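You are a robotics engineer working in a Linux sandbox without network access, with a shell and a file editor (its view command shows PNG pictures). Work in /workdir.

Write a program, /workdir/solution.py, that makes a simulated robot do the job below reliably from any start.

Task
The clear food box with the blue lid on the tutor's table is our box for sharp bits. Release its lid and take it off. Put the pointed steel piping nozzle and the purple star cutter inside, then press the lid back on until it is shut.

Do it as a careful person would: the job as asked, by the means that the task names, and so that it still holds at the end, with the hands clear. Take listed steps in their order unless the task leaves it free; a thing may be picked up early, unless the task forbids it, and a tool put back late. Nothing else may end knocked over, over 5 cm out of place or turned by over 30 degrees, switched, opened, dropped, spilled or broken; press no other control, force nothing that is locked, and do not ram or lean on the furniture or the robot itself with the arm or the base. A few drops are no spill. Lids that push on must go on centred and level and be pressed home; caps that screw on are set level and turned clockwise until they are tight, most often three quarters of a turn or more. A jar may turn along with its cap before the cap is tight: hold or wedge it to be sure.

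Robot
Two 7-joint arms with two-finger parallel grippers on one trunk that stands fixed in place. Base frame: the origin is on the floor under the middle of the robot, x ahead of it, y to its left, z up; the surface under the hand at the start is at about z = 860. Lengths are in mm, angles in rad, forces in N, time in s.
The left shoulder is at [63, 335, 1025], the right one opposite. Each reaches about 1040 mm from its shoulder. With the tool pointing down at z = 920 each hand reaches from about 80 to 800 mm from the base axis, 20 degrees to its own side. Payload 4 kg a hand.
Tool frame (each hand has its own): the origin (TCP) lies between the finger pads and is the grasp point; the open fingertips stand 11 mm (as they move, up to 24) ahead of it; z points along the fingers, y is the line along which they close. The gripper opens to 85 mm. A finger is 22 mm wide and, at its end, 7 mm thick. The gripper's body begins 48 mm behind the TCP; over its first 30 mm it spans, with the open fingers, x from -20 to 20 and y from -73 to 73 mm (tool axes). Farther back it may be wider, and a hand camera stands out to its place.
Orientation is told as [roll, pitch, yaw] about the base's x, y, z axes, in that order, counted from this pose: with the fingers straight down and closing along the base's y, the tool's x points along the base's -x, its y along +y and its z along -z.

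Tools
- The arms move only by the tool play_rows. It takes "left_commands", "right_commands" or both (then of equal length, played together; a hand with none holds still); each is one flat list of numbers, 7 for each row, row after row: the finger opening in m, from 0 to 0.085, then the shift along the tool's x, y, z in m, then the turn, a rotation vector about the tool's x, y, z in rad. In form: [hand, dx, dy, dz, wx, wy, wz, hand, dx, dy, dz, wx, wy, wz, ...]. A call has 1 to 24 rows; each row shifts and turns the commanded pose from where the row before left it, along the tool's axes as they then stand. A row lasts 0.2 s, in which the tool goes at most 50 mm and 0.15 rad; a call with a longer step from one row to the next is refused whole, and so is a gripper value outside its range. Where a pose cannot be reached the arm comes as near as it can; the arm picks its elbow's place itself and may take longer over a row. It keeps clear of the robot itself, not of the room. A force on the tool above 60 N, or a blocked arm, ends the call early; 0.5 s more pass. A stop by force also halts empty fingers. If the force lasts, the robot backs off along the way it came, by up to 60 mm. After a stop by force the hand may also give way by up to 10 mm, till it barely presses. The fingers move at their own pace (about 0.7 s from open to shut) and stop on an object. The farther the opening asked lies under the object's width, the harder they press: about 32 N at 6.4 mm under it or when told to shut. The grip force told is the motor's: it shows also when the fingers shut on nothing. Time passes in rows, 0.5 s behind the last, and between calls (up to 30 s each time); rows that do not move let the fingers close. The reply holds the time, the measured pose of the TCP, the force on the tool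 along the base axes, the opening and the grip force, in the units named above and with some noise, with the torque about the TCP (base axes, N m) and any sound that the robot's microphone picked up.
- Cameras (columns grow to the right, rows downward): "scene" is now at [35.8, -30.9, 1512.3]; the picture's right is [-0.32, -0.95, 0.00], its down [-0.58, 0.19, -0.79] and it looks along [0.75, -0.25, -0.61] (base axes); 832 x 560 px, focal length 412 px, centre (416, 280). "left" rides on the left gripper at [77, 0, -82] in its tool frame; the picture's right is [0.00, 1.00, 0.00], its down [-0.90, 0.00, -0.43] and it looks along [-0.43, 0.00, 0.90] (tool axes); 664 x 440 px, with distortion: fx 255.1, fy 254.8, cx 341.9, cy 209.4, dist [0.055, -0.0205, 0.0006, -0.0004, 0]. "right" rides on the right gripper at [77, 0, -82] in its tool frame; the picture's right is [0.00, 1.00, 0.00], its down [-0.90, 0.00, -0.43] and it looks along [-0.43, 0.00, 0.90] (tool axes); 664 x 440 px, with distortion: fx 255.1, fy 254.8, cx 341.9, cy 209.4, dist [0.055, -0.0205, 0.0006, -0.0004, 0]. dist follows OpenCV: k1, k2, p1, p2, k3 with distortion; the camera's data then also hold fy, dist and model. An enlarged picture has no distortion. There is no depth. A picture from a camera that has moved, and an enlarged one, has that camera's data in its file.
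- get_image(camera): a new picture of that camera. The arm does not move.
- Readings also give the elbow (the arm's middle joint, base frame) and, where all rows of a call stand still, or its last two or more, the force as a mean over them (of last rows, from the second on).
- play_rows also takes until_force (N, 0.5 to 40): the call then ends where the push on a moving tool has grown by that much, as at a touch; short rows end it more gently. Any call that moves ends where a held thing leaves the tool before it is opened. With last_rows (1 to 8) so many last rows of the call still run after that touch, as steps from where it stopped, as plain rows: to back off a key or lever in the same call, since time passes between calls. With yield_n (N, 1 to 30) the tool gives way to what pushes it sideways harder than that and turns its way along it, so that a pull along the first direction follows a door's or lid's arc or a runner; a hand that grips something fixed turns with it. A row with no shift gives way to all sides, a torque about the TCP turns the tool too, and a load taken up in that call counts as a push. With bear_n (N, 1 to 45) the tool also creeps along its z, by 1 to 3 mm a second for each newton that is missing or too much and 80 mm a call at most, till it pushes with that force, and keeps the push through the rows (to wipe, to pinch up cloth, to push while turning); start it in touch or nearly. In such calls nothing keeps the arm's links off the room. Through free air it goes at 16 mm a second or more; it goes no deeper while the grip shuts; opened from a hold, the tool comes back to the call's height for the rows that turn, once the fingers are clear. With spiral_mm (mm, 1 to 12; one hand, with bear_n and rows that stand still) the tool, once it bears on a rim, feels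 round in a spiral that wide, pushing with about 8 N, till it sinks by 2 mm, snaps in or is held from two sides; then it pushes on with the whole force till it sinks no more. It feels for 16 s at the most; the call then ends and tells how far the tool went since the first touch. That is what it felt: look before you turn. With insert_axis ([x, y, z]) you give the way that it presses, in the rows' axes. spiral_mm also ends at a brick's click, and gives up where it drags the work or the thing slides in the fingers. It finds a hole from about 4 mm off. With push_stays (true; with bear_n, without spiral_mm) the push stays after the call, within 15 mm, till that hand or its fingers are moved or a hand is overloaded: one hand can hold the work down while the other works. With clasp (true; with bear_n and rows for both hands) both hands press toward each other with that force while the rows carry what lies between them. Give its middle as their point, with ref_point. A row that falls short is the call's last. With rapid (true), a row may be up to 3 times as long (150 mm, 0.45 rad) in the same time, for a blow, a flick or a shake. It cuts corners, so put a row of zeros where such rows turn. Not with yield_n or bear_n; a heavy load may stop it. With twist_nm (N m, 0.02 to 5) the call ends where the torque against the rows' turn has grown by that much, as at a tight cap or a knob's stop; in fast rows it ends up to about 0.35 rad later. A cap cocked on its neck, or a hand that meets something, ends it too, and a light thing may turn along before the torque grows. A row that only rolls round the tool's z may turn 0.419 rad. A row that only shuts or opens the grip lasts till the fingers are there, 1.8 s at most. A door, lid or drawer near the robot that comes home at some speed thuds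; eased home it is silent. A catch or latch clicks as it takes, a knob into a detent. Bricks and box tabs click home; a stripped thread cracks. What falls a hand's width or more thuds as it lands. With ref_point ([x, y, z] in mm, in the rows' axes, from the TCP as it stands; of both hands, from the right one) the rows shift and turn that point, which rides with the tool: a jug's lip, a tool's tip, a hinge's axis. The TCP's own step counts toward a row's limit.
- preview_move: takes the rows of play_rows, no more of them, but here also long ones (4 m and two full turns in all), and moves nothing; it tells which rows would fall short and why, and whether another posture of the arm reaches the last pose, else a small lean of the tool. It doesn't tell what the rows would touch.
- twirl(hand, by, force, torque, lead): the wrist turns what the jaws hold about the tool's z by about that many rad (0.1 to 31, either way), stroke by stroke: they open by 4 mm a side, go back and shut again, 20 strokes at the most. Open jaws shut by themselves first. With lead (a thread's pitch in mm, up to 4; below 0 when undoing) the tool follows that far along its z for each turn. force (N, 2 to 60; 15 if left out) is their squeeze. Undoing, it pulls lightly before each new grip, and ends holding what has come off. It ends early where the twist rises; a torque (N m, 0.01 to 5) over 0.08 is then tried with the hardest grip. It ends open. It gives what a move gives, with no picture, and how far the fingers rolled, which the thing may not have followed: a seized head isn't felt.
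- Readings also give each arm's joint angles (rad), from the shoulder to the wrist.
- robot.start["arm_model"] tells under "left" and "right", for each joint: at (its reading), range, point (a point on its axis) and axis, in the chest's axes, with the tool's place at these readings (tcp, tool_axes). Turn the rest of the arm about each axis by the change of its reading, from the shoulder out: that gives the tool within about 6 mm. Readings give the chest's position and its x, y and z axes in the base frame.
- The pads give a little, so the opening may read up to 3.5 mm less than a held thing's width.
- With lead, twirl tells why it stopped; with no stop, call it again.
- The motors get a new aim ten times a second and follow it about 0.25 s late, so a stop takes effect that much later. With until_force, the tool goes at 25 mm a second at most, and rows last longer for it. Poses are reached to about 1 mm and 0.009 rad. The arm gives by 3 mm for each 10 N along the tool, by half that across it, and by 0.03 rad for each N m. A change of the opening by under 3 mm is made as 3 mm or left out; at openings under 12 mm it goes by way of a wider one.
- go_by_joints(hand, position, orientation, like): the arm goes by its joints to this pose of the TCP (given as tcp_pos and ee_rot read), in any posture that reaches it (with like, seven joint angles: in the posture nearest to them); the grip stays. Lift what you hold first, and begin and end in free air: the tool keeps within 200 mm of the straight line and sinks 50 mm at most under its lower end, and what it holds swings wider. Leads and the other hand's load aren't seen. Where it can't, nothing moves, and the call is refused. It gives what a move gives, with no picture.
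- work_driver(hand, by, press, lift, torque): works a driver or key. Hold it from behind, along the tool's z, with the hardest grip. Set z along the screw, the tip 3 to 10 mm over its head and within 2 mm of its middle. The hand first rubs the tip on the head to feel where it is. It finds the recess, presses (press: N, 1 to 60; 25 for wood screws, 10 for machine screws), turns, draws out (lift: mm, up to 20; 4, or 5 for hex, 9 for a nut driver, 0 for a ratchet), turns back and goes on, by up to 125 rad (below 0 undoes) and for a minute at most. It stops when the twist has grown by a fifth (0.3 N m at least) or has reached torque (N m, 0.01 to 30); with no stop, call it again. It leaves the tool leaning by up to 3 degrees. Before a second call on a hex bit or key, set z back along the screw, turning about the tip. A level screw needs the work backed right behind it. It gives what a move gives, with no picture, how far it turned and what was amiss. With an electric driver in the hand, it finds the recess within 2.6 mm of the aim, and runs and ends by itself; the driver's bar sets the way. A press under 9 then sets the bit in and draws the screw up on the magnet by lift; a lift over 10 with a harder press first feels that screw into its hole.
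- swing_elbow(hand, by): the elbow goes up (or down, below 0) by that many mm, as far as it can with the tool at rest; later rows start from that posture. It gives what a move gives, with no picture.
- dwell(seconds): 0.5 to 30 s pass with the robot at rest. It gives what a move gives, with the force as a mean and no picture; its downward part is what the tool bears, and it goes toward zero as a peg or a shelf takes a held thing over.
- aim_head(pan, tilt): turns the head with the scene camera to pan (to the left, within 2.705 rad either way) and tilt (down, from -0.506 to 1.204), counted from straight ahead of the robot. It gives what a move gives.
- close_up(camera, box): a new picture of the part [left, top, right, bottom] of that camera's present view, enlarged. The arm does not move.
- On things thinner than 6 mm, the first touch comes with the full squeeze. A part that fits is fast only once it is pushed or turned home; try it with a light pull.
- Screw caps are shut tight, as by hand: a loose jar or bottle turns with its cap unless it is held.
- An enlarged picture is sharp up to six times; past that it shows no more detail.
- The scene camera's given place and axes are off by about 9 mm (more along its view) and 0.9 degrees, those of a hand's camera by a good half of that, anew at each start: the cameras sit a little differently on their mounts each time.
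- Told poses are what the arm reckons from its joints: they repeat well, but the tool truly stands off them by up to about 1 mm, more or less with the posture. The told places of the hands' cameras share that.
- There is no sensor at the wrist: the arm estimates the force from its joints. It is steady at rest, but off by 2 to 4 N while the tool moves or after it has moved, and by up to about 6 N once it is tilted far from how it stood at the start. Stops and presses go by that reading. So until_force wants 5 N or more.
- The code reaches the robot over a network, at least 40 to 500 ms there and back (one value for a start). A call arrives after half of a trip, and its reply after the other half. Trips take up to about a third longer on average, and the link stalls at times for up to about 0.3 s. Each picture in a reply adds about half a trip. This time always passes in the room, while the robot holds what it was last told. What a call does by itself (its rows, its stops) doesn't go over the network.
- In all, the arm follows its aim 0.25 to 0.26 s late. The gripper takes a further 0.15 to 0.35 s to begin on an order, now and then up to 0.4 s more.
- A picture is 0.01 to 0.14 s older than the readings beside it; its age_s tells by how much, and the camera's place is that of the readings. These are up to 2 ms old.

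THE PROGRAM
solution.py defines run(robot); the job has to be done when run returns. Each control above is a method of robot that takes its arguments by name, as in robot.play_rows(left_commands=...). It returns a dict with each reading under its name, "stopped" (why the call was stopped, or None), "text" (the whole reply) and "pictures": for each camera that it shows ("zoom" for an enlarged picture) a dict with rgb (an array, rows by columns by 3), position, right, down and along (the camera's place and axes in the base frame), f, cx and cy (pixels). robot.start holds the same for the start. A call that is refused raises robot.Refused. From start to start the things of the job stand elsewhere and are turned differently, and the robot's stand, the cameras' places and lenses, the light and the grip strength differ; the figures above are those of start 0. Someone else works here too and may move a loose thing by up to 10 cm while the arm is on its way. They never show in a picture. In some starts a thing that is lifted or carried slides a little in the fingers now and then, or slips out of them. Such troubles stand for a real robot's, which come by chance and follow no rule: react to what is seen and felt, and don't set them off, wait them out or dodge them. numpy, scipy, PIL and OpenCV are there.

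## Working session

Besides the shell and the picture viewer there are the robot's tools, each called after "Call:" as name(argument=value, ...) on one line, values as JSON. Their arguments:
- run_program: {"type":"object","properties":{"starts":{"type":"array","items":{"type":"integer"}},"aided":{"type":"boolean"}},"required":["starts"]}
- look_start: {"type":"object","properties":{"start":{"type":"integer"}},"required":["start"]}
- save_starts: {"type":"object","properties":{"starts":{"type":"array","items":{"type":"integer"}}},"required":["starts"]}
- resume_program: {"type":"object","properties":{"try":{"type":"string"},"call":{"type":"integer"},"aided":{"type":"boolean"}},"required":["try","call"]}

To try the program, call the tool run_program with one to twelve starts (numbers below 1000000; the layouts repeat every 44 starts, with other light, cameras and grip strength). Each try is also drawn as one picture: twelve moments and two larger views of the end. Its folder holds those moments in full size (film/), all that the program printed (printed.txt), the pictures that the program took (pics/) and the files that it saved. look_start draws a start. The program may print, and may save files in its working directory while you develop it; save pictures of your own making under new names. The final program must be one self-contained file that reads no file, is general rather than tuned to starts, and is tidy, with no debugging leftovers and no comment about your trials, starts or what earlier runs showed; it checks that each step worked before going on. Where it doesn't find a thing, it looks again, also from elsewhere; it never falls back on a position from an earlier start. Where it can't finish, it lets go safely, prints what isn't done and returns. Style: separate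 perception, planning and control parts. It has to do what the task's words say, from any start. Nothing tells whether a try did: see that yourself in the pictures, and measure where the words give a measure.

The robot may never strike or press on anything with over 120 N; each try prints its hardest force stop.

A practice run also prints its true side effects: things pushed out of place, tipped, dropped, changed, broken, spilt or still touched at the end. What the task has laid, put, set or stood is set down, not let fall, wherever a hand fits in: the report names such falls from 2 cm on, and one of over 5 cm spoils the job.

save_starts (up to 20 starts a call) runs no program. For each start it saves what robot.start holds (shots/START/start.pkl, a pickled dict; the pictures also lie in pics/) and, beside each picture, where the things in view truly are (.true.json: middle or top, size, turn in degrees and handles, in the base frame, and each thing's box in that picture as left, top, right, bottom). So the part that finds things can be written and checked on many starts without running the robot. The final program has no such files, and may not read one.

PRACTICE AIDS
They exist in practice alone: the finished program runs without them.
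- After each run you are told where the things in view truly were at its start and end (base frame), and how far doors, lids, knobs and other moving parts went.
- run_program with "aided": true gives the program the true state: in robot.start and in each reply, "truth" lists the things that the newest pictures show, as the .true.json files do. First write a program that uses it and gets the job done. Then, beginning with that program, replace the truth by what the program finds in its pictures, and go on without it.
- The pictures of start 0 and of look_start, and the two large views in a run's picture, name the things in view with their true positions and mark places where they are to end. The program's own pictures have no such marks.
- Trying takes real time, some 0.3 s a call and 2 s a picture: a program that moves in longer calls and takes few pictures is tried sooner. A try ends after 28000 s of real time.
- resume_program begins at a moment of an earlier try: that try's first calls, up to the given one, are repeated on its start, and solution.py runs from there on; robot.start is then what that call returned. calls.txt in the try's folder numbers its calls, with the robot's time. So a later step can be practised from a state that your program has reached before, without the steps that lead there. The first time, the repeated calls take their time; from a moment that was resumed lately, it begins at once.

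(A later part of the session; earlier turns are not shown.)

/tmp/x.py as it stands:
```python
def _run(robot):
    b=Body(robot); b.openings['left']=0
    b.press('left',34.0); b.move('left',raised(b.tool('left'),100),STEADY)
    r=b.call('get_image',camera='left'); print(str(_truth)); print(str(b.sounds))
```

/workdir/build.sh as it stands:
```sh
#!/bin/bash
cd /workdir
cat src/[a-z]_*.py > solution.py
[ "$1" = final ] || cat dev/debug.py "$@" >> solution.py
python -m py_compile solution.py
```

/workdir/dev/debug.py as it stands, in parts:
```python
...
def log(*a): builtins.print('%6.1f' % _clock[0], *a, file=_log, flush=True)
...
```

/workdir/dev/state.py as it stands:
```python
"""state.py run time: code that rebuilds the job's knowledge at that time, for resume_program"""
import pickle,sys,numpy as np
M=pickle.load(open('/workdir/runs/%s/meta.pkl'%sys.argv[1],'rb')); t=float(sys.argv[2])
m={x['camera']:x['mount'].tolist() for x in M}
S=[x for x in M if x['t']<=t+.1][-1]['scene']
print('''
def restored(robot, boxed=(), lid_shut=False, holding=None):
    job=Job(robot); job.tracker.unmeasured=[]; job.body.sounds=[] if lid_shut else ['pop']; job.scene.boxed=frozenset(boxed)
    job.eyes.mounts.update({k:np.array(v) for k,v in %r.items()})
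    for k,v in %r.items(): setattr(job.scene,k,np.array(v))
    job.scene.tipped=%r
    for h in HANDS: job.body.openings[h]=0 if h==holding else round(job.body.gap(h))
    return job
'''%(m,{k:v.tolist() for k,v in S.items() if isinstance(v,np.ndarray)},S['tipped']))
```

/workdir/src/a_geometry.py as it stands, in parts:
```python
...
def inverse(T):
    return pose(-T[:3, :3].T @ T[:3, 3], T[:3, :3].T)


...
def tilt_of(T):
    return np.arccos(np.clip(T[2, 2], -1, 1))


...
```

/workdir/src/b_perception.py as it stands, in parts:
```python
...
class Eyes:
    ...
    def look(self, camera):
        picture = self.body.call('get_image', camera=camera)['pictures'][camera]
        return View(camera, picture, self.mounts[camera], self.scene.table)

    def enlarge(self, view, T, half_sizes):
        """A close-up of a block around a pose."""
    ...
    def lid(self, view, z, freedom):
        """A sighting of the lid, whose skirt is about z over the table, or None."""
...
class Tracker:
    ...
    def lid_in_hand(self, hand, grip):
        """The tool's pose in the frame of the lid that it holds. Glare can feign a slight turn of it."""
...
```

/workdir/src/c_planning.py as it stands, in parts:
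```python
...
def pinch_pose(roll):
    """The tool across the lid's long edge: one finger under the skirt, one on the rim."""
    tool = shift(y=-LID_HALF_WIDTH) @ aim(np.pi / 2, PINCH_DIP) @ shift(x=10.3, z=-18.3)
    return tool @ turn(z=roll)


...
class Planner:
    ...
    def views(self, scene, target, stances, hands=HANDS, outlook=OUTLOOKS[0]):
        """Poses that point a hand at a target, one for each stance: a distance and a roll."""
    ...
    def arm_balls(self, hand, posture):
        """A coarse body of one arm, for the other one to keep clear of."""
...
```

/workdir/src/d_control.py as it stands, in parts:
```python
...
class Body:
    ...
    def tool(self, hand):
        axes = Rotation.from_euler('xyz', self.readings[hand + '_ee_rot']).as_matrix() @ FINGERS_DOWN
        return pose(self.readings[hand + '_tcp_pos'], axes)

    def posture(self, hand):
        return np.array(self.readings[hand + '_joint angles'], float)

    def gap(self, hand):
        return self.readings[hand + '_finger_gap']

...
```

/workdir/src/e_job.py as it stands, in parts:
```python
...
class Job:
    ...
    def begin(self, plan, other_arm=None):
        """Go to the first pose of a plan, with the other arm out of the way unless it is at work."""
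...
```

View /workdir/runs/063_start2008/film.png

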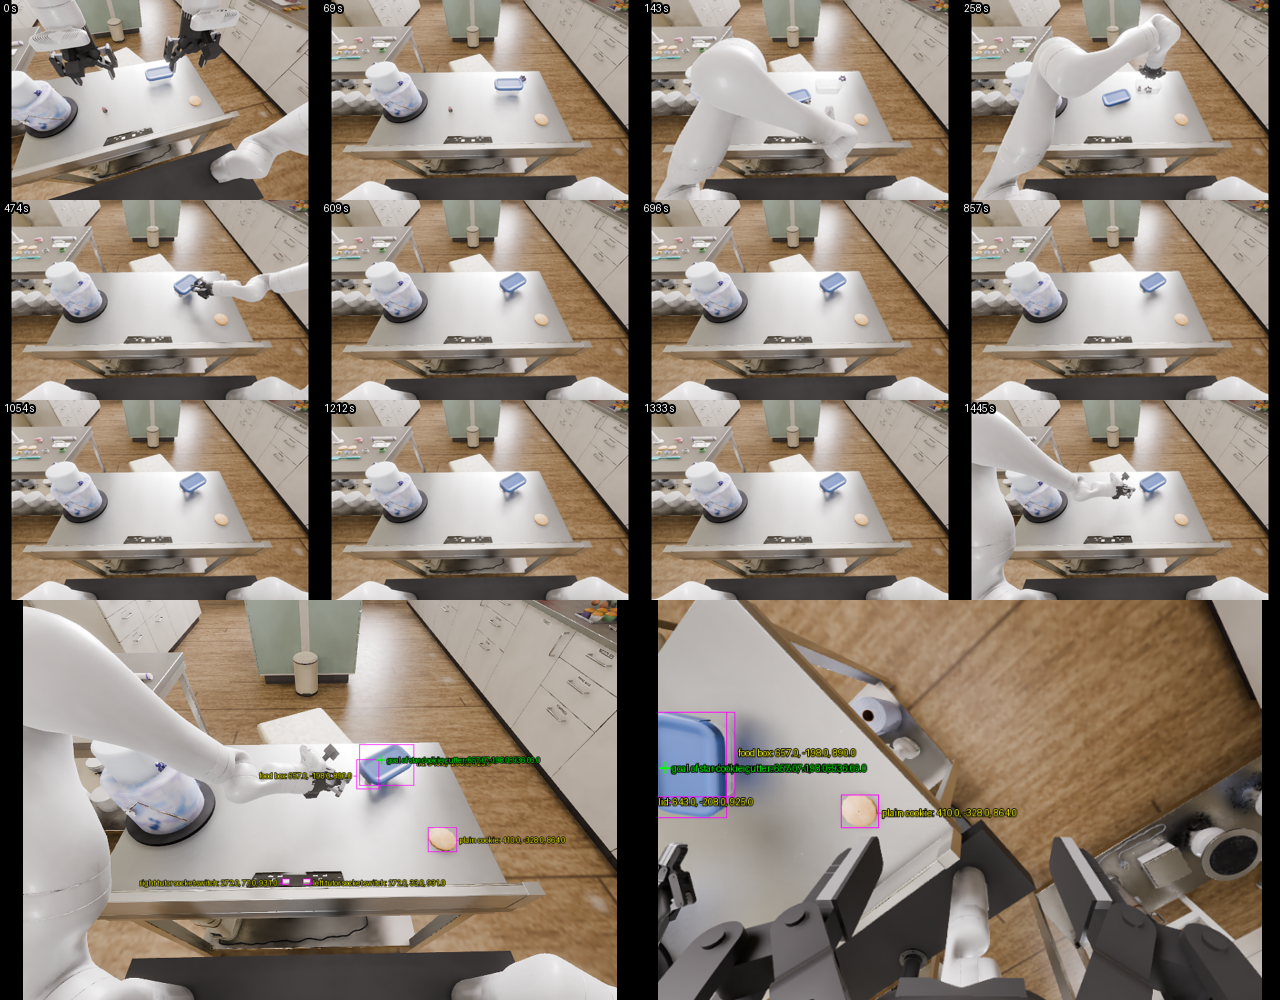

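```bash
cd /workdir; ls runs/063_start2008/pics | grep png | tr '\n' ' ' | cut -c1-3000; echo; sed -n 150,290p runs/063_start2008/calls.txt | awk '{printf "%s:%s:%s ", $1,$2,substr($4,1,5)}'
```

```text
000_left.png 000_right.png 000_scene.png 008_scene.png 009_scene.png 010_zoom.png 015_left.png 016_zoom.png 019_left.png 020_zoom.png 022_left.png 023_zoom.png 026_left.png 027_zoom.png 033_right.png 034_zoom.png 037_right.png 038_zoom.png 041_right.png 044_right.png 046_scene.png 047_zoom.png 049_scene.png 050_scene.png 051_zoom.png 052_zoom.png 053_zoom.png 056_right.png 057_zoom.png 059_right.png 060_zoom.png 070_left.png 071_zoom.png 092_left.png 104_scene.png 105_zoom.png 106_zoom.png 107_zoom.png 108_zoom.png 109_zoom.png 114_right.png 115_zoom.png 117_right.png 118_zoom.png 126_right.png 127_zoom.png 135_right.png 136_zoom.png 137_zoom.png 140_scene.png 141_zoom.png 142_zoom.png 143_zoom.png 144_zoom.png 147_right.png 148_zoom.png 151_right.png 152_zoom.png 158_right.png 159_zoom.png 168_right.png 169_zoom.png 170_zoom.png 172_scene.png 173_zoom.png 174_zoom.png 175_zoom.png 179_left.png 180_zoom.png 184_left.png 185_zoom.png 193_left.png 196_left.png 208_scene.png 209_zoom.png 212_right.png 213_zoom.png 226_right.png 227_zoom.png 230_right.png 231_zoom.png 240_scene.png 241_zoom.png 244_right.png 245_zoom.png 249_left.png 250_zoom.png 253_left.png 262_left.png 275_scene.png 276_zoom.png 277_zoom.png 279_right.png 280_zoom.png 282_right.png 283_zoom.png 287_right.png 288_zoom.png 296_right.png 299_right.png 312_scene.png 313_zoom.png 316_right.png 317_zoom.png 333_left.png 334_zoom.png 336_left.png 337_zoom.png 349_scene.png 350_zoom.png 353_right.png 354_zoom.png 359_left.png 360_zoom.png 370_scene.png 371_zoom.png 373_right.png 374_zoom.png 381_left.png 382_zoom.png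 394_scene.png 395_zoom.png 397_right.png 398_zoom.png 403_left.png 404_zoom.png 414_scene.png 415_zoom.png 417_right.png 418_zoom.png 421_right.png 422_zoom.png 432_scene.png 433_zoom.png 436_right.png 437_zoom.png 442_left.png 443_zoom.png 453_scene.png 454_zoom.png 456_right.png 457_zoom.png 460_right.png 461_zoom.png 470_scene.png 471_zoom.png 474_right.png 475_zoom.png 480_left.png 481_zoom.png 491_scene.png 492_zoom.png 494_right.png 495_zoom.png 498_right.png 499_zoom.png 508_scene.png 509_zoom.png 512_right.png 513_zoom.png 518_left.png 519_zoom.png 528_scene.png 529_zoom.png 531_right.png 532_zoom.png 535_right.png 536_zoom.png 545_scene.png 546_zoom.png 549_right.png 550_zoom.png 555_left.png 556_zoom.png 565_scene.png 566_zoom.png 568_right.png 569_zoom.png 572_right.png 573_zoom.png 582_scene.png 583_zoom.png 586_right.png 587_zoom.png 592_left.png 593_zoom.png 602_scene.png 603_zoom.png 605_right.png 606_zoom.png 609_right.png 610_zoom.png 619_scene.png 620_zoom.png 623_right.png 624_zoom.png 629_left.png 630_zoom.png 639_scene.png 640_zoom.png 642_right.png 643_zoom.png 646_right.png 647_zoom.png 656_scene.png 657_zoom.png 660_right.png 661_zoom.png 666_left.png 667_zoom.png 676_scene.png 677_zoom.png 679_right.png 680_zoom.png 683_right.png 684_zoom.png 693_scene.png 694_zoom.png 697_right.png 698_zoom.png 701_right.png 702_zoom.png 711_scene.png 712_zoom.png 71

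150:252.2:go_by 151:255.0:go_by 152:255.1:get_i 153:255.6:close 154:258.3:play_ 155:262.1:go_by 156:262.2:get_i 157:262.7:close 158:264.7:play_ 159:265.5:play_ 160:266.9:play_ 161:270.3:play_ 162:271.5:play_ 163:272.7:play_ 164:272.8:get_i 165:274.6:play_ 166:277.6:play_ 167:277.6:get_i 168:278.9:play_ 169:279.7:play_ 170:283.0:play_ 171:287.0:play_ 172:288.5:play_ 173:290.1:play_ 174:292.1:play_ 175:293.9:play_ 176:297.0:go_by 177:299.9:go_by 178:300.0:get_i 179:300.7:close 180:302.6:play_ 181:305.8:go_by 182:305.9:get_i 183:306.4:close 184:308.3:play_ 185:310.2:play_ 186:314.1:play_ 187:315.7:play_ 188:332.9:play_ 189:335.7:play_ 190:337.3:play_ 191:339.1:play_ 192:341.4:play_ 193:345.0:go_by 194:348.6:go_by 195:348.7:get_i 196:349.2:close 197:350.9:play_ 198:351.0:get_i 199:351.5:close 200:352.4:play_ 201:353.2:play_ 202:356.6:play_ 203:358.9:play_ 204:362.3:play_ 205:363.5:play_ 206:370.4:go_by 207:370.4:get_i 208:371.1:close 209:373.3:play_ 210:376.7:go_by 211:376.8:get_i 212:377.3:close 213:382.2:go_by 214:385.6:go_by 215:389.0:go_by 216:389.1:get_i 217:389.6:close 218:391.5:play_ 219:391.6:get_i 220:392.9:play_ 221:393.7:play_ 222:395.1:play_ 223:398.6:play_ 224:399.8:play_ 225:400.6:play_ 226:401.8:play_ 227:403.6:play_ 228:403.6:get_i 229:404.9:play_ 230:407.9:play_ 231:409.9:play_ 232:411.3:play_ 233:413.1:play_ 234:414.4:play_ 235:415.9:play_ 236:417.9:play_ 237:419.5:play_ 238:423.2:go_by 239:426.8:go_by 240:426.9:get_i 241:427.6:close 242:427.9:close 243:432.1:go_by 244:432.1:get_i 245:432.7:close 246:434.9:go_by 247:435.0:get_i 248:435.7:close 249:438.0:play_ 250:441.8:go_by 251:445.5:go_by 252:445.6:get_i 253:446.2:close 254:448.1:play_ 255:448.9:play_ 256:450.1:play_ 257:453.5:play_ 258:454.9:play_ 259:456.0:play_ 260:456.1:get_i 261:457.9:play_ 262:461.9:play_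 263:462.0:get_i 264:463.2:play_ 265:464.0:play_ 266:467.3:play_ 267:468.6:play_ 268:472.6:play_ 269:474.0:play_ 270:475.6:play_ 271:477.6:play_ 272:479.4:play_ 273:483.2:go_by 274:486.8:go_by 275:486.9:get_i 276:487.6:close 277:490.0:play_ 278:493.3:go_by 279:493.4:get_i 280:493.9:close 281:495.8:play_ 282:497.7:play_ 283:501.6:play_ 284:503.0:play_ 285:520.2:play_ 286:523.0:play_ 287:524.6:play_ 288:526.4:play_ 289:530.0:go_by 290:531.8:play_ 
```

```bash
cd /workdir/runs/063_start2008/pics; ../../../py ../../../dev/mont.py /tmp/m1.png 4 0.6 180_zoom.png 193_left.png 196_left.png 209_zoom.png 213_zoom.png 227_zoom.png 231_zoom.png 241_zoom.png 245_zoom.png 250_zoom.png 253_left.png 262_left.png 276_zoom.png 283_zoom.png 296_right.png 299_right.png 313_zoom.png 317_zoom.png 334_zoom.png 350_zoom.png 2>&1 | tail -3; cd /workdir; ls /tmp/m1.png; cat dev/mont.py
```

```text
/tmp/m1.png
import sys,cv2,numpy as np
def montage(files,cols,scale,out):
    import os
    if os.path.exists(out): os.remove(out)
    ims=[cv2.resize(cv2.imread(f),None,fx=scale,fy=scale,interpolation=cv2.INTER_AREA) for f in files]
    h=max(i.shape[0] for i in ims);w=max(i.shape[1] for i in ims)
    rows=(len(ims)+cols-1)//cols
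    M=np.zeros((rows*h,cols*w,3),np.uint8)
    for k,i in enumerate(ims):
        M[k//cols*h:k//cols*h+i.shape[0],k%cols*w:k%cols*w+i.shape[1]]=i
    cv2.imwrite(out,M)
if __name__=='__main__':
    montage(sys.argv[4:],int(sys.argv[2]),float(sys.argv[3]),sys.argv[1])
```

View /tmp/m1.png

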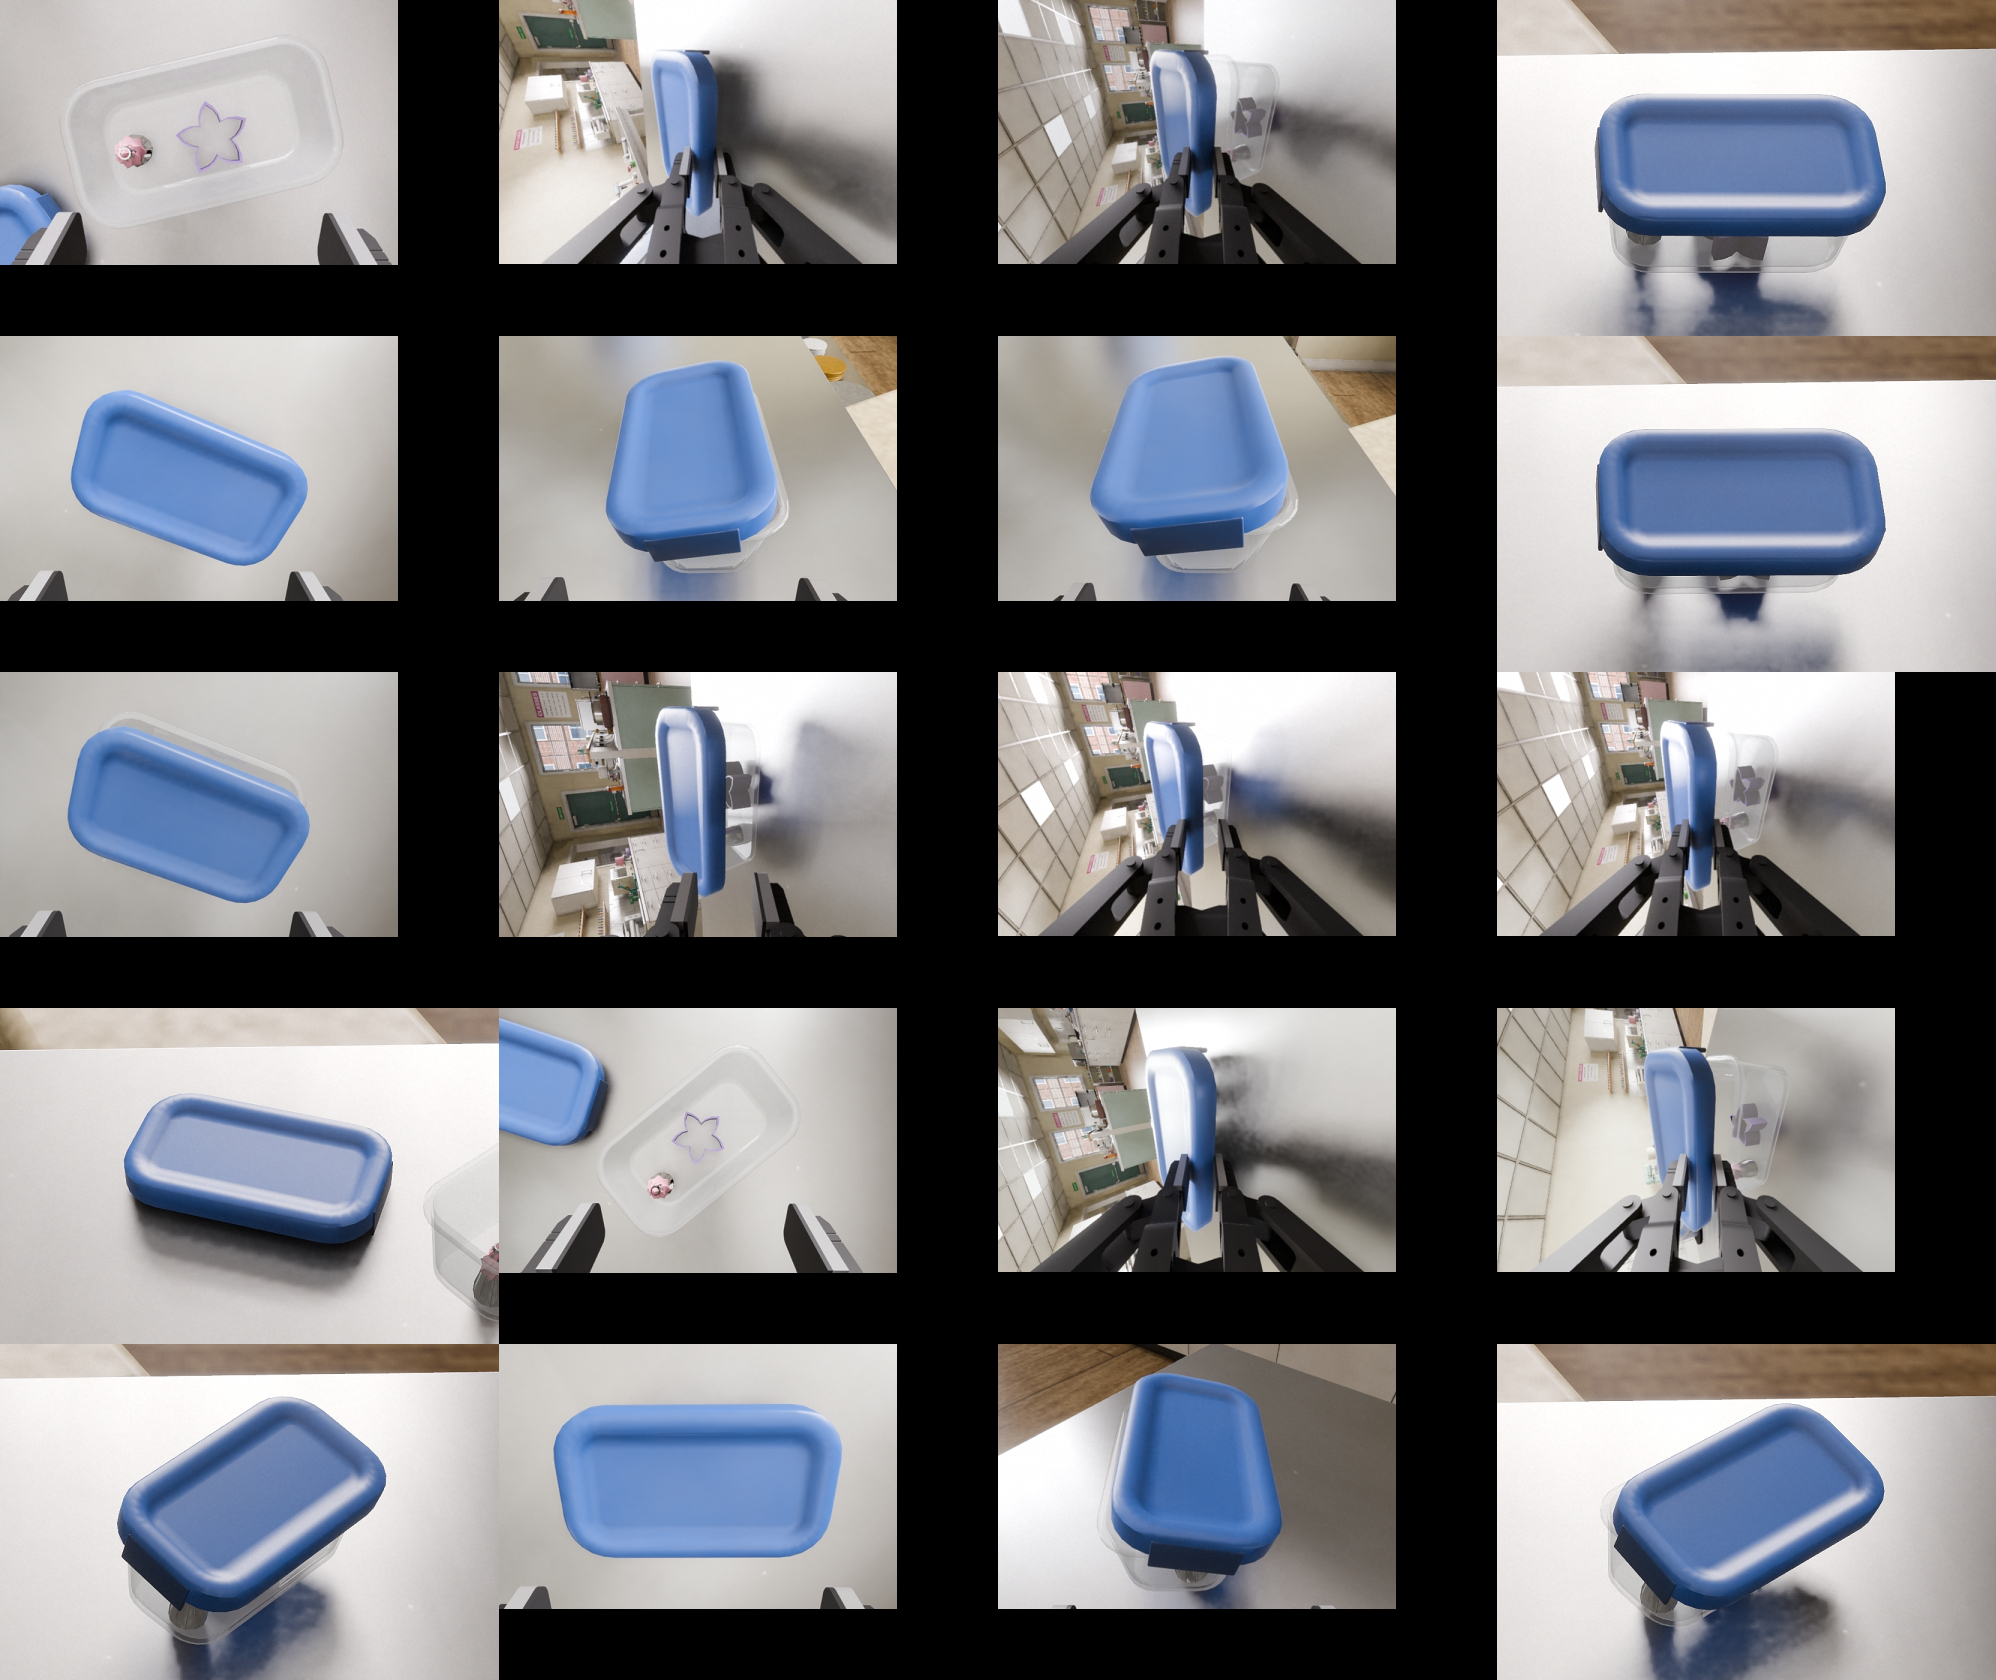

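```bash
cd /workdir; cat /tmp/att.py; echo 'ATTEMPTS = 9' > /tmp/att9.py; ./build.sh /tmp/att9.py; cat dev/seatmc.py
```

```text
ATTEMPTS = 14
def truth_of(job):
    job.eyes.look('scene'); job.eyes.look(HAND)
    return _truth['lid'], _truth['box']
def bare(b, hand, poses, paces): b.trace(hand, poses, paces)
def staged(rows, paces):
    """rows: (x, y, z, tilt, yaw)"""
    def f(job, seat, held):
        b=job.body
        P=np.array([seat@shift(x=x)@turn(z=yaw)@shift(y=y-46,z=z)@turn(x=t)@shift(y=46) for x,y,z,t,yaw in rows])@held
        over=raised(P[0],19.5); b.move(HAND,over,SLOW,exactly=True)
        if b.feel(HAND,P[0]) and apart(b.tool(HAND),P[0])[0]>=3: return False
        b.trace(HAND,P[:-1],paces); b.feel(HAND,P[-1]); return True
    return f
def _run(robot):
    job=restored(robot,('nozzle','star'),False,HAND); b=job.body
    L,B=truth_of(job); home=np.array(B[0][:2])
    like=upright(*home,913,np.radians(B[1]))
    if (apply(inverse(like),b.tool(HAND)[:3,3]))[1]>0: like=like@turn(z=np.pi)
    held=inverse(hooking(like)[0])@b.tool(HAND); held=job.tracker.lid_in_hand(HAND,held)
    rng=np.random.default_rng(SEED); tally={}
    for k in range(TRIALS):
        e=rng.normal(size=5)*SIGMA
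        for name,variant in VARIANTS.items():
            L,B=truth_of(job)
            if B[0][2]>891 or B[2]>1: log('   ## box is up',B); return
            seat=turned_like(upright(*B[0][:2],913,np.radians(B[1])),like,2)
            held=job.tracker.lid_in_hand(HAND,held)
            spoilt=seat@upright(*e[:4])@turn(y=e[4])
            b.move(HAND,hooking(seat)[0]@held,STEADY)
            went=variant(job,spoilt,held); ok=False
            if went:
                b.jaws(HAND,LID_JAWS); L,B2=truth_of(job); ok=L[0][2]<=922 and L[2]<=1
                b.jaws(HAND,0)
                if job.tracker.lid_shut: log('   ## snapped',name); print(str(tally)); return
            else: B2=B
            tally.setdefault(name,[]).append('-' if not went else 'Y' if ok else 'n')
            log('   ##',name,np.round(e*[1,1,1,57.3,57.3],1).tolist(),went,ok,L[:3],B2[:3],'moved',np.round(np.array(B2[0][:2])-B[0][:2]).tolist())
            if went:
                now=turned_like(upright(*B2[0][:2],913,np.radians(B2[1])),like,2)
                held=job.tracker.lid_in_hand(HAND,held)
                if ok:
                    b.move(HAND,raised(like@inverse(now)@b.tool(HAND),0.5),3.0); now=like
                for T in unhooking(now)@held: b.move(HAND,T,SLOW)
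            else: b.move(HAND,raised(b.tool(HAND),20),SLOW)
        log('   ## tally',{n:''.join(v) for n,v in tally.items()})
    for n,v in tally.items(): print(n+' '+''.join(v))
C=CREEPING
V0=staged([(0,-8,1.5,.27,0),(0,2,1.5,.27,0),(0,3,2,.14,0),(0,8,2.5,0,0),(0,8.5,0,-.02,0)],[C,2*C,2*C])
SIGMA=np.array([1.2,1.3,0.9,0.016,0.008])
```

Call:
run_program(starts=[2008], aided=true)

```text
start 2008: the program ran to its end; ended at 324 s after 206 calls; force stops 0; side effects: none; picture: runs/064_start2008/film.png
truly, at the start (base frame, mm): food box middle [630.0, -178.0, 890.0], turned 90.0 degrees; used piping nozzle middle [479.0, 168.0, 881.0], turned 133.0 degrees; star cookie cutter middle [736.0, -301.0, 870.0], turned -52.0 degrees; right tutor socket switch middle [272.0, 77.0, 931.0], turned to -7.0 degrees (shut -7.0, open 7.0); left tutor socket switch middle [272.0, 33.0, 931.0], turned to -7.0 degrees (shut -7.0, open 7.0); plain cookie middle [410.0, -328.0, 864.0], turned 90.0 degrees; lid middle [630.0, -178.0, 919.0], turned 90.0 degrees; two-tier marbled cake middle [525.0, 435.0, 991.0], turned 90.0 degrees
truly, at the end (base frame, mm): food box middle [637.0, -179.0, 890.0], turned 85.0 degrees; used piping nozzle middle [639.0, -129.0, 885.0], turned 141.0 degrees; star cookie cutter middle [638.0, -195.0, 874.0], turned -40.0 degrees; two-tier marbled cake middle [525.0, 435.0, 991.0], turned 90.0 degrees; plain cookie middle [410.0, -328.0, 864.0], turned 90.0 degrees
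truly, parts that move: right tutor socket switch turns from -7 (shut) to 7 (open) degrees: -7 at the start, -7 to -7 on the way, -7 at the end; left tutor socket switch turns from -7 (shut) to 7 (open) degrees: -7 at the start, -7 to -7 on the way, -7 at the end
Done: both sharp bits are in the shut box.
```

```bash
cd /workdir; grep "mount" runs/064_start2008/log.txt | cut -c1-250; sed -n '/>> put_lid_on/,$p' runs/064_start2008/log.txt | cut -c1-250 | grep -v "go_b\|plan"
```

```text
  40.3  =  mount [  0.   -4.  -12.9  -4.2   4.1   4.3] (630.7 -177.6 911.0 y89.6 t0.0) misfit 0.46 [1.0, 0.99, 1.0, 1.0] ([630.0, -178.0, 919.0], 90.0, 0, 40)
  63.0  =  mount [ 2.2 -2.2 -0.  -5.8 -6.4  0.2] (629.4 -177.1 911.0 y89.8 t0.0) misfit 0.37 [1.0, 1.0, 1.0, 1.0] ([630.0, -178.0, 919.0], 90.0, 0, 63)
  66.4  =  mount [ 1.  -2.3 21.5 -3.2 -3.8  6.5] (629.4 -177.1 911.0 y89.9 t0.0) misfit 1.48 [0.88] ([630.0, -178.0, 919.0], 90.0, 0, 63)
 245.1 >> put_lid_on #159
 249.4    #160 play l 1  [357.9, 579.3, 1221.2] [0.0, 0.141, -2.438] F [-1.1, -0.8, 0.5] M [0.06, -0.12, 0.04] gap 85.3  
 255.2       fit box [0.45, 0.45, 0.52]
 255.2  =  box left (630.5 -177.4 860.0 y87.1 t0.0)  truth ([630.0, -178.0, 890.0], 87.0, 0, 255)
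 255.2 >> take_lid #164
 258.4    #165 play l 1  [591.2, -166.9, 1012.1] [-0.003, 0.419, 2.882] F [-1.3, -1.8, -1.8] M [0.34, -0.26, 0.22] gap 29.2  
 262.2       fit lid [0.86, 0.86, 0.86]
 262.2  =  lid left (559.0 19.3 870.0 y-70.5 t0.0)  truth ([558.0, 20.0, 878.0], 110.0, 0, 262)
 264.8    #169 play l 6  [490.8, -4.8, 894.4] [-0.971, -0.003, 1.916] F [-2.2, -2.4, -3.0] M [0.4, -0.4, 0.24] gap 29.2  
 265.6    #170 play l 1  [491.0, -4.6, 894.2] [-0.97, -0.003, 1.908] F [-2.8, -2.3, -3.9] M [0.39, -0.55, 0.21] gap 29.2  
 266.8    #171 play l 3  [490.8, -5.7, 891.4] [-0.976, 0.005, 1.909] F [-1.2, -0.9, -1.6] M [0.14, -0.44, 0.16] gap 29.2  
 270.1    #172 play l 14  [508.6, 2.6, 891.5] [-0.964, 0.002, 1.915] F [-5.2, -1.6, -0.2] M [0.3, -0.56, 0.01] gap 29.2  
 271.5    #173 play l 1  [509.6, 2.3, 890.4] [-0.965, -0.007, 1.914] F [-3.1, -1.5, -3.9] M [0.28, -0.51, 0.07] gap 20.4  
 272.7    #174 play l 3  [509.2, 2.5, 903.0] [-0.965, -0.005, 1.915] F [-2.0, -2.0, -3.7] M [0.41, -0.41, 0.04] gap 20.4  
 272.7  =  in hand [ 1.8  1.1 -0.1  0.2  0.3  0. ] (565.6 20.9 883.7 y-70.3 t0.6) ([563.0, 20.0, 893.0], 109.0, 1, 273)
 274.6    #176 play l 5  [509.0, 3.2, 963.9] [-0.965, -0.005, 1.915] F [-1.7, -1.2, -5.4] M [0.49, -0.55, 0.17] gap 20.4  
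 277.8    #177 play l 13  [557.9, -172.8, 959.2] [-1.239, 0.009, 1.519] F [-3.1, -1.7, -5.2] M [0.34, -0.48, 0.58] gap 20.4  
 277.8  =  in hand [-1.5  0.5 -0.4 -0.5  0.4  0. ] (620.7 -176.4 956.4 y-92.8 t15.1) ([615.0, -177.0, 965.0], 86.0, 15, 278)
 277.8 >> hook_lid #178
 279.2    #179 play l 3  [558.8, -172.7, 949.5] [-1.246, 0.009, 1.518] F [-1.9, -1.9, -4.9] M [0.12, -0.44, 0.34] gap 20.4  
 280.0    #180 play l 1  [558.2, -172.6, 948.7] [-1.246, 0.016, 1.513] F [-2.5, -1.5, -4.8] M [0.09, -0.52, 0.24] gap 20.4  
 283.4    #181 play l 14 {'until_force': 5.0} [558.1, -172.7, 930.1] [-1.244, 0.016, 1.515] F [-2.3, -1.9, -4.0] M [0.11, -0.49, 0.49] gap 20.4  
 283.4 >> seat_lid left #181
 287.6    #182 play l 17  [578.8, -174.7, 937.3] [-0.977, 0.014, 1.524] F [-0.7, -2.1, -2.2] M [0.11, -0.46, 0.51] gap 20.4  
 289.0    #183 play l 4 {'until_force': 5.0} [579.3, -173.7, 930.9] [-0.96, 0.005, 1.518] F [-0.6, -2.3, -1.1] M [0.56, -0.49, 0.24] gap 20.4  
 290.1    #184 play l 1  [579.4, -173.7, 929.9] [-0.949, 0.012, 1.519] F [-1.1, -1.7, -4.2] M [0.28, -0.35, 0.24] gap 28.8  
 292.1    #185 play l 7  [558.9, -172.2, 931.7] [-0.949, 0.012, 1.519] F [-1.2, -2.5, -4.1] M [0.27, -0.43, 0.26] gap 28.8  
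 293.7    #186 play l 5  [498.1, -168.5, 975.3] [-0.949, 0.012, 1.517] F [-1.8, -1.8, -4.1] M [0.23, -0.39, 0.29] gap 28.8  
 299.6 >> survey #188
 299.6       fit lid [0.85, 0.85, 0.85]
 299.6  =  lid scene (626.3 -175.1 918.3 y-95.4 t3.6)  truth ([636.0, -179.0, 921.0], 85.0, 0, 294)
 299.6 >> press_lid #190
 302.1    #191 play r 1  [357.9, -579.3, 1221.2] [-0.004, 0.14, 2.437] F [-0.6, -0.7, -1.2] M [0.12, -0.12, 0.01] gap 85.3  
 305.5       fit lid [1.0, 1.0, 1.0]
 305.5  =  lid right (634.8 -178.5 911.7 y-94.8 t1.1)  truth ([636.0, -179.0, 921.0], 85.0, 0, 306)
 306.9    #195 play r 1  [618.5, -178.2, 1057.0] [0.0, 0.15, -2.794] F [-0.3, -1.5, -0.2] M [0.24, 0.02, -0.01] gap 85.3  
 308.1       fit lid [1.0, 1.0, 1.0]
 308.1  =  lid right (635.3 -178.4 911.5 y-94.8 t1.1)  truth ([636.0, -179.0, 921.0], 85.0, 0, 308)
 310.6    #199 play r 1  [625.9, -181.8, 1050.7] [0.0, 0.15, -2.794] F [0.3, 0.0, -0.4] M [0.11, 0.05, 0.17] gap 0.0  
 312.4    #200 play r 6  [632.4, -180.0, 967.9] [0.0, 0.15, -2.794] F [-1.8, -0.6, 0.3] M [0.09, -0.32, -0.08] gap 0.0  
 316.7    #201 play r 24 {'until_force': 34.0} [633.4, -179.4, 949.1] [0.0, 0.156, -2.794] F [-2.9, 0.0, 1.2] M [0.01, -0.31, 0.08] gap 0.0 STOP stopped in row 19 (right hand): the force on the tool changed by as much as was asked; the ['heard: snap'
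 318.1    #202 play r 4  [631.6, -179.6, 967.0] [-0.004, 0.148, -2.796] F [-0.3, -0.8, -0.8] M [0.14, -0.05, 0.14] gap 0.0  
 319.9    #203 play r 6  [626.9, -180.6, 1051.1] [0.002, 0.143, -2.789] F [-0.4, 0.9, 0.6] M [0.02, -0.01, -0.18] gap 0.0  
 323.0 >> survey #204
 323.0       fit lid [0.84, 0.84, 0.84]
 323.0  =  lid scene (633.5 -176.6 911.0 y-95.5 t0.0)  truth ([637.0, -179.0, 919.0], 85.0, 0, 320)
 323.0 PRINT Done: both sharp bits are in the shut box.
 323.0 END cpu 36 calls 206
```

```bash
cd /workdir; ./py dev/state.py 064_start2008 277.8 > /tmp/s2008.py; cat /tmp/s2008.py > /tmp/x.py; cat >> /tmp/x.py <<'EOF'
def _run(robot):
    job=restored(robot,('nozzle','star'),False,'left'); b=job.body
    log(b.readings['left_tcp_pos'],b.readings['left_ee_rot'],b.readings['left_contact_force'],b.readings['left_moment'],b.gap('left'))
    grip=min([pinch_pose(r) for r in (-np.pi/2,np.pi/2)],key=lambda g:tilt_of(b.tool('left')@inverse(g)))
    held=job.tracker.lid_in_hand('left',grip); log(_truth)
    v=job.eyes.look('scene'); lid=b.tool('left')@inverse(held); job.eyes.enlarge(v,lid,(105,65,15)); log(_truth)
    job.scene.lid=lid
    for outlook in [(np.pi/2,0.35),(2.4,0.5)]:
        P=job.planner.views(job.scene,lid[:3,3]+[20,-40,0],[(110,0)],['right'],outlook)
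        if P:
            job.begin(P,job.planner.arm_balls('left',b.posture('left'))); v=job.eyes.look('right'); job.eyes.enlarge(v,lid,(95,55,15)); log(_truth)
EOF
./build.sh /tmp/x.py
```

```text
(no output)
```

Call:
resume_program(try="063_start2008", call=172, aided=true)

```text
start 2008: the program ran to its end; ended at 298 s after 10 calls; force stops 0; side effects: food box/cap is still touched; picture: runs/065_start2008/film.png
truly, at the start (base frame, mm): food box middle [630.0, -178.0, 890.0], turned 90.0 degrees; used piping nozzle middle [479.0, 168.0, 881.0], turned 133.0 degrees; star cookie cutter middle [736.0, -301.0, 870.0], turned -52.0 degrees; right tutor socket switch middle [272.0, 77.0, 931.0], turned to -7.0 degrees (shut -7.0, open 7.0); left tutor socket switch middle [272.0, 33.0, 931.0], turned to -7.0 degrees (shut -7.0, open 7.0); plain cookie middle [410.0, -328.0, 864.0], turned 90.0 degrees; lid middle [630.0, -178.0, 919.0], turned 90.0 degrees; two-tier marbled cake middle [525.0, 435.0, 991.0], turned 90.0 degrees
truly, at the end (base frame, mm): food box middle [637.0, -178.0, 890.0], turned 90.0 degrees; star cookie cutter middle [632.0, -187.0, 874.0], turned -72.0 degrees; lid middle [636.0, -177.0, 925.0], turned 89.0 degrees; plain cookie middle [410.0, -328.0, 864.0], turned 90.0 degrees; left tutor socket switch middle [272.0, 33.0, 931.0], turned to -7.0 degrees (shut -7.0, open 7.0); right tutor socket switch middle [272.0, 77.0, 931.0], turned to -7.0 degrees (shut -7.0, open 7.0)
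truly, parts that move: right tutor socket switch turns from -7 (shut) to 7 (open) degrees: -7 at the start, -7 to -7 on the way, -7 at the end; left tutor socket switch turns from -7 (shut) to 7 (open) degrees: -7 at the start, -7 to -7 on the way, -7 at the end
```

```bash
cd /workdir; cut -c1-300 runs/065_start2008/log.txt; ls runs/065_start2008/pics/*.png | tail -8; ./py dev/mont.py /tmp/m1.png 2 1 $(ls runs/065_start2008/pics/*.png | tail -6)
```

```text
   0.0 [578.3, -175.3, 935.1] [-0.944, 0.018, 1.533] [-2.9, -1.9, 0.6] [0.56, -0.82, 0.43] 20.4
   0.0  =  in hand [0.  1.5 4.6 5.6 1.1 0. ] (637.6 -177.9 919.2 y-92.1 t4.1) ([636.0, -178.0, 928.0], 89.0, 4, 0)
   0.0 {'box': ([637.0, -178.0, 890.0], 89.0, 0, 0), 'nozzle': ([637.0, -127.0, 885.0], 144.0, 0, 0), 'star': ([632.0, -186.0, 874.0], -73.0, 0, 0), 'lid': ([636.0, -178.0, 928.0], 89.0, 4, 0)}
   0.0 {'box': ([637.0, -178.0, 890.0], 89.0, 0, 0), 'nozzle': ([637.0, -127.0, 885.0], 144.0, 0, 0), 'star': ([632.0, -186.0, 874.0], -73.0, 0, 0), 'lid': ([636.0, -178.0, 928.0], 89.0, 4, 0)}
 290.5    #4 play r 1  [358.3, -579.0, 1221.3] [0.002, 0.141, 2.44] F [0.0, 0.1, -0.3] M [-0.02, 0.01, 0.0] gap 85.3  
 296.7    #5 go_b r 0  [657.8, -308.5, 980.6] [-0.009, 0.969, -1.578] F [0.8, -1.2, -0.6] M [0.12, 0.05, 0.18] gap 85.3  
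 296.7  -  plan right cost 0.6 None [-0.56, 1.02, -0.5, 0.94, -0.51, 1.52, 1.9] [-0.57, 1.03, -0.52, 0.93, -0.49, 1.52, 1.88]
 296.7 {'box': ([637.0, -178.0, 890.0], 90.0, 0, 297), 'nozzle': ([636.0, -127.0, 885.0], 145.0, 0, 297), 'star': ([632.0, -187.0, 874.0], -72.0, 0, 297), 'lid': ([636.0, -177.0, 925.0], 89.0, 5, 297)}
 298.0    #8 go_b r 0  [657.7, -308.8, 980.9] [-0.009, 0.969, -1.578] F [1.0, -1.2, -0.5] M [0.11, 0.06, 0.2] gap 85.3  
 298.0  -  plan right cost 1.6 None [-0.56, 1.02, -0.5, 0.94, -0.51, 1.52, 1.9] [-0.57, 1.03, -0.52, 0.93, -0.49, 1.52, 1.88]
 298.0 {'box': ([637.0, -178.0, 890.0], 90.0, 0, 298), 'nozzle': ([636.0, -127.0, 885.0], 145.0, 0, 297), 'star': ([632.0, -187.0, 874.0], -72.0, 0, 298), 'lid': ([636.0, -177.0, 925.0], 89.0, 5, 298)}
 298.0 END cpu 1 calls 10
runs/065_start2008/pics/207_left.png
runs/065_start2008/pics/208_scene.png
runs/065_start2008/pics/209_zoom.png
runs/065_start2008/pics/212_right.png
runs/065_start2008/pics/213_zoom.png
runs/065_start2008/pics/215_right.png
runs/065_start2008/pics/216_zoom.png
```

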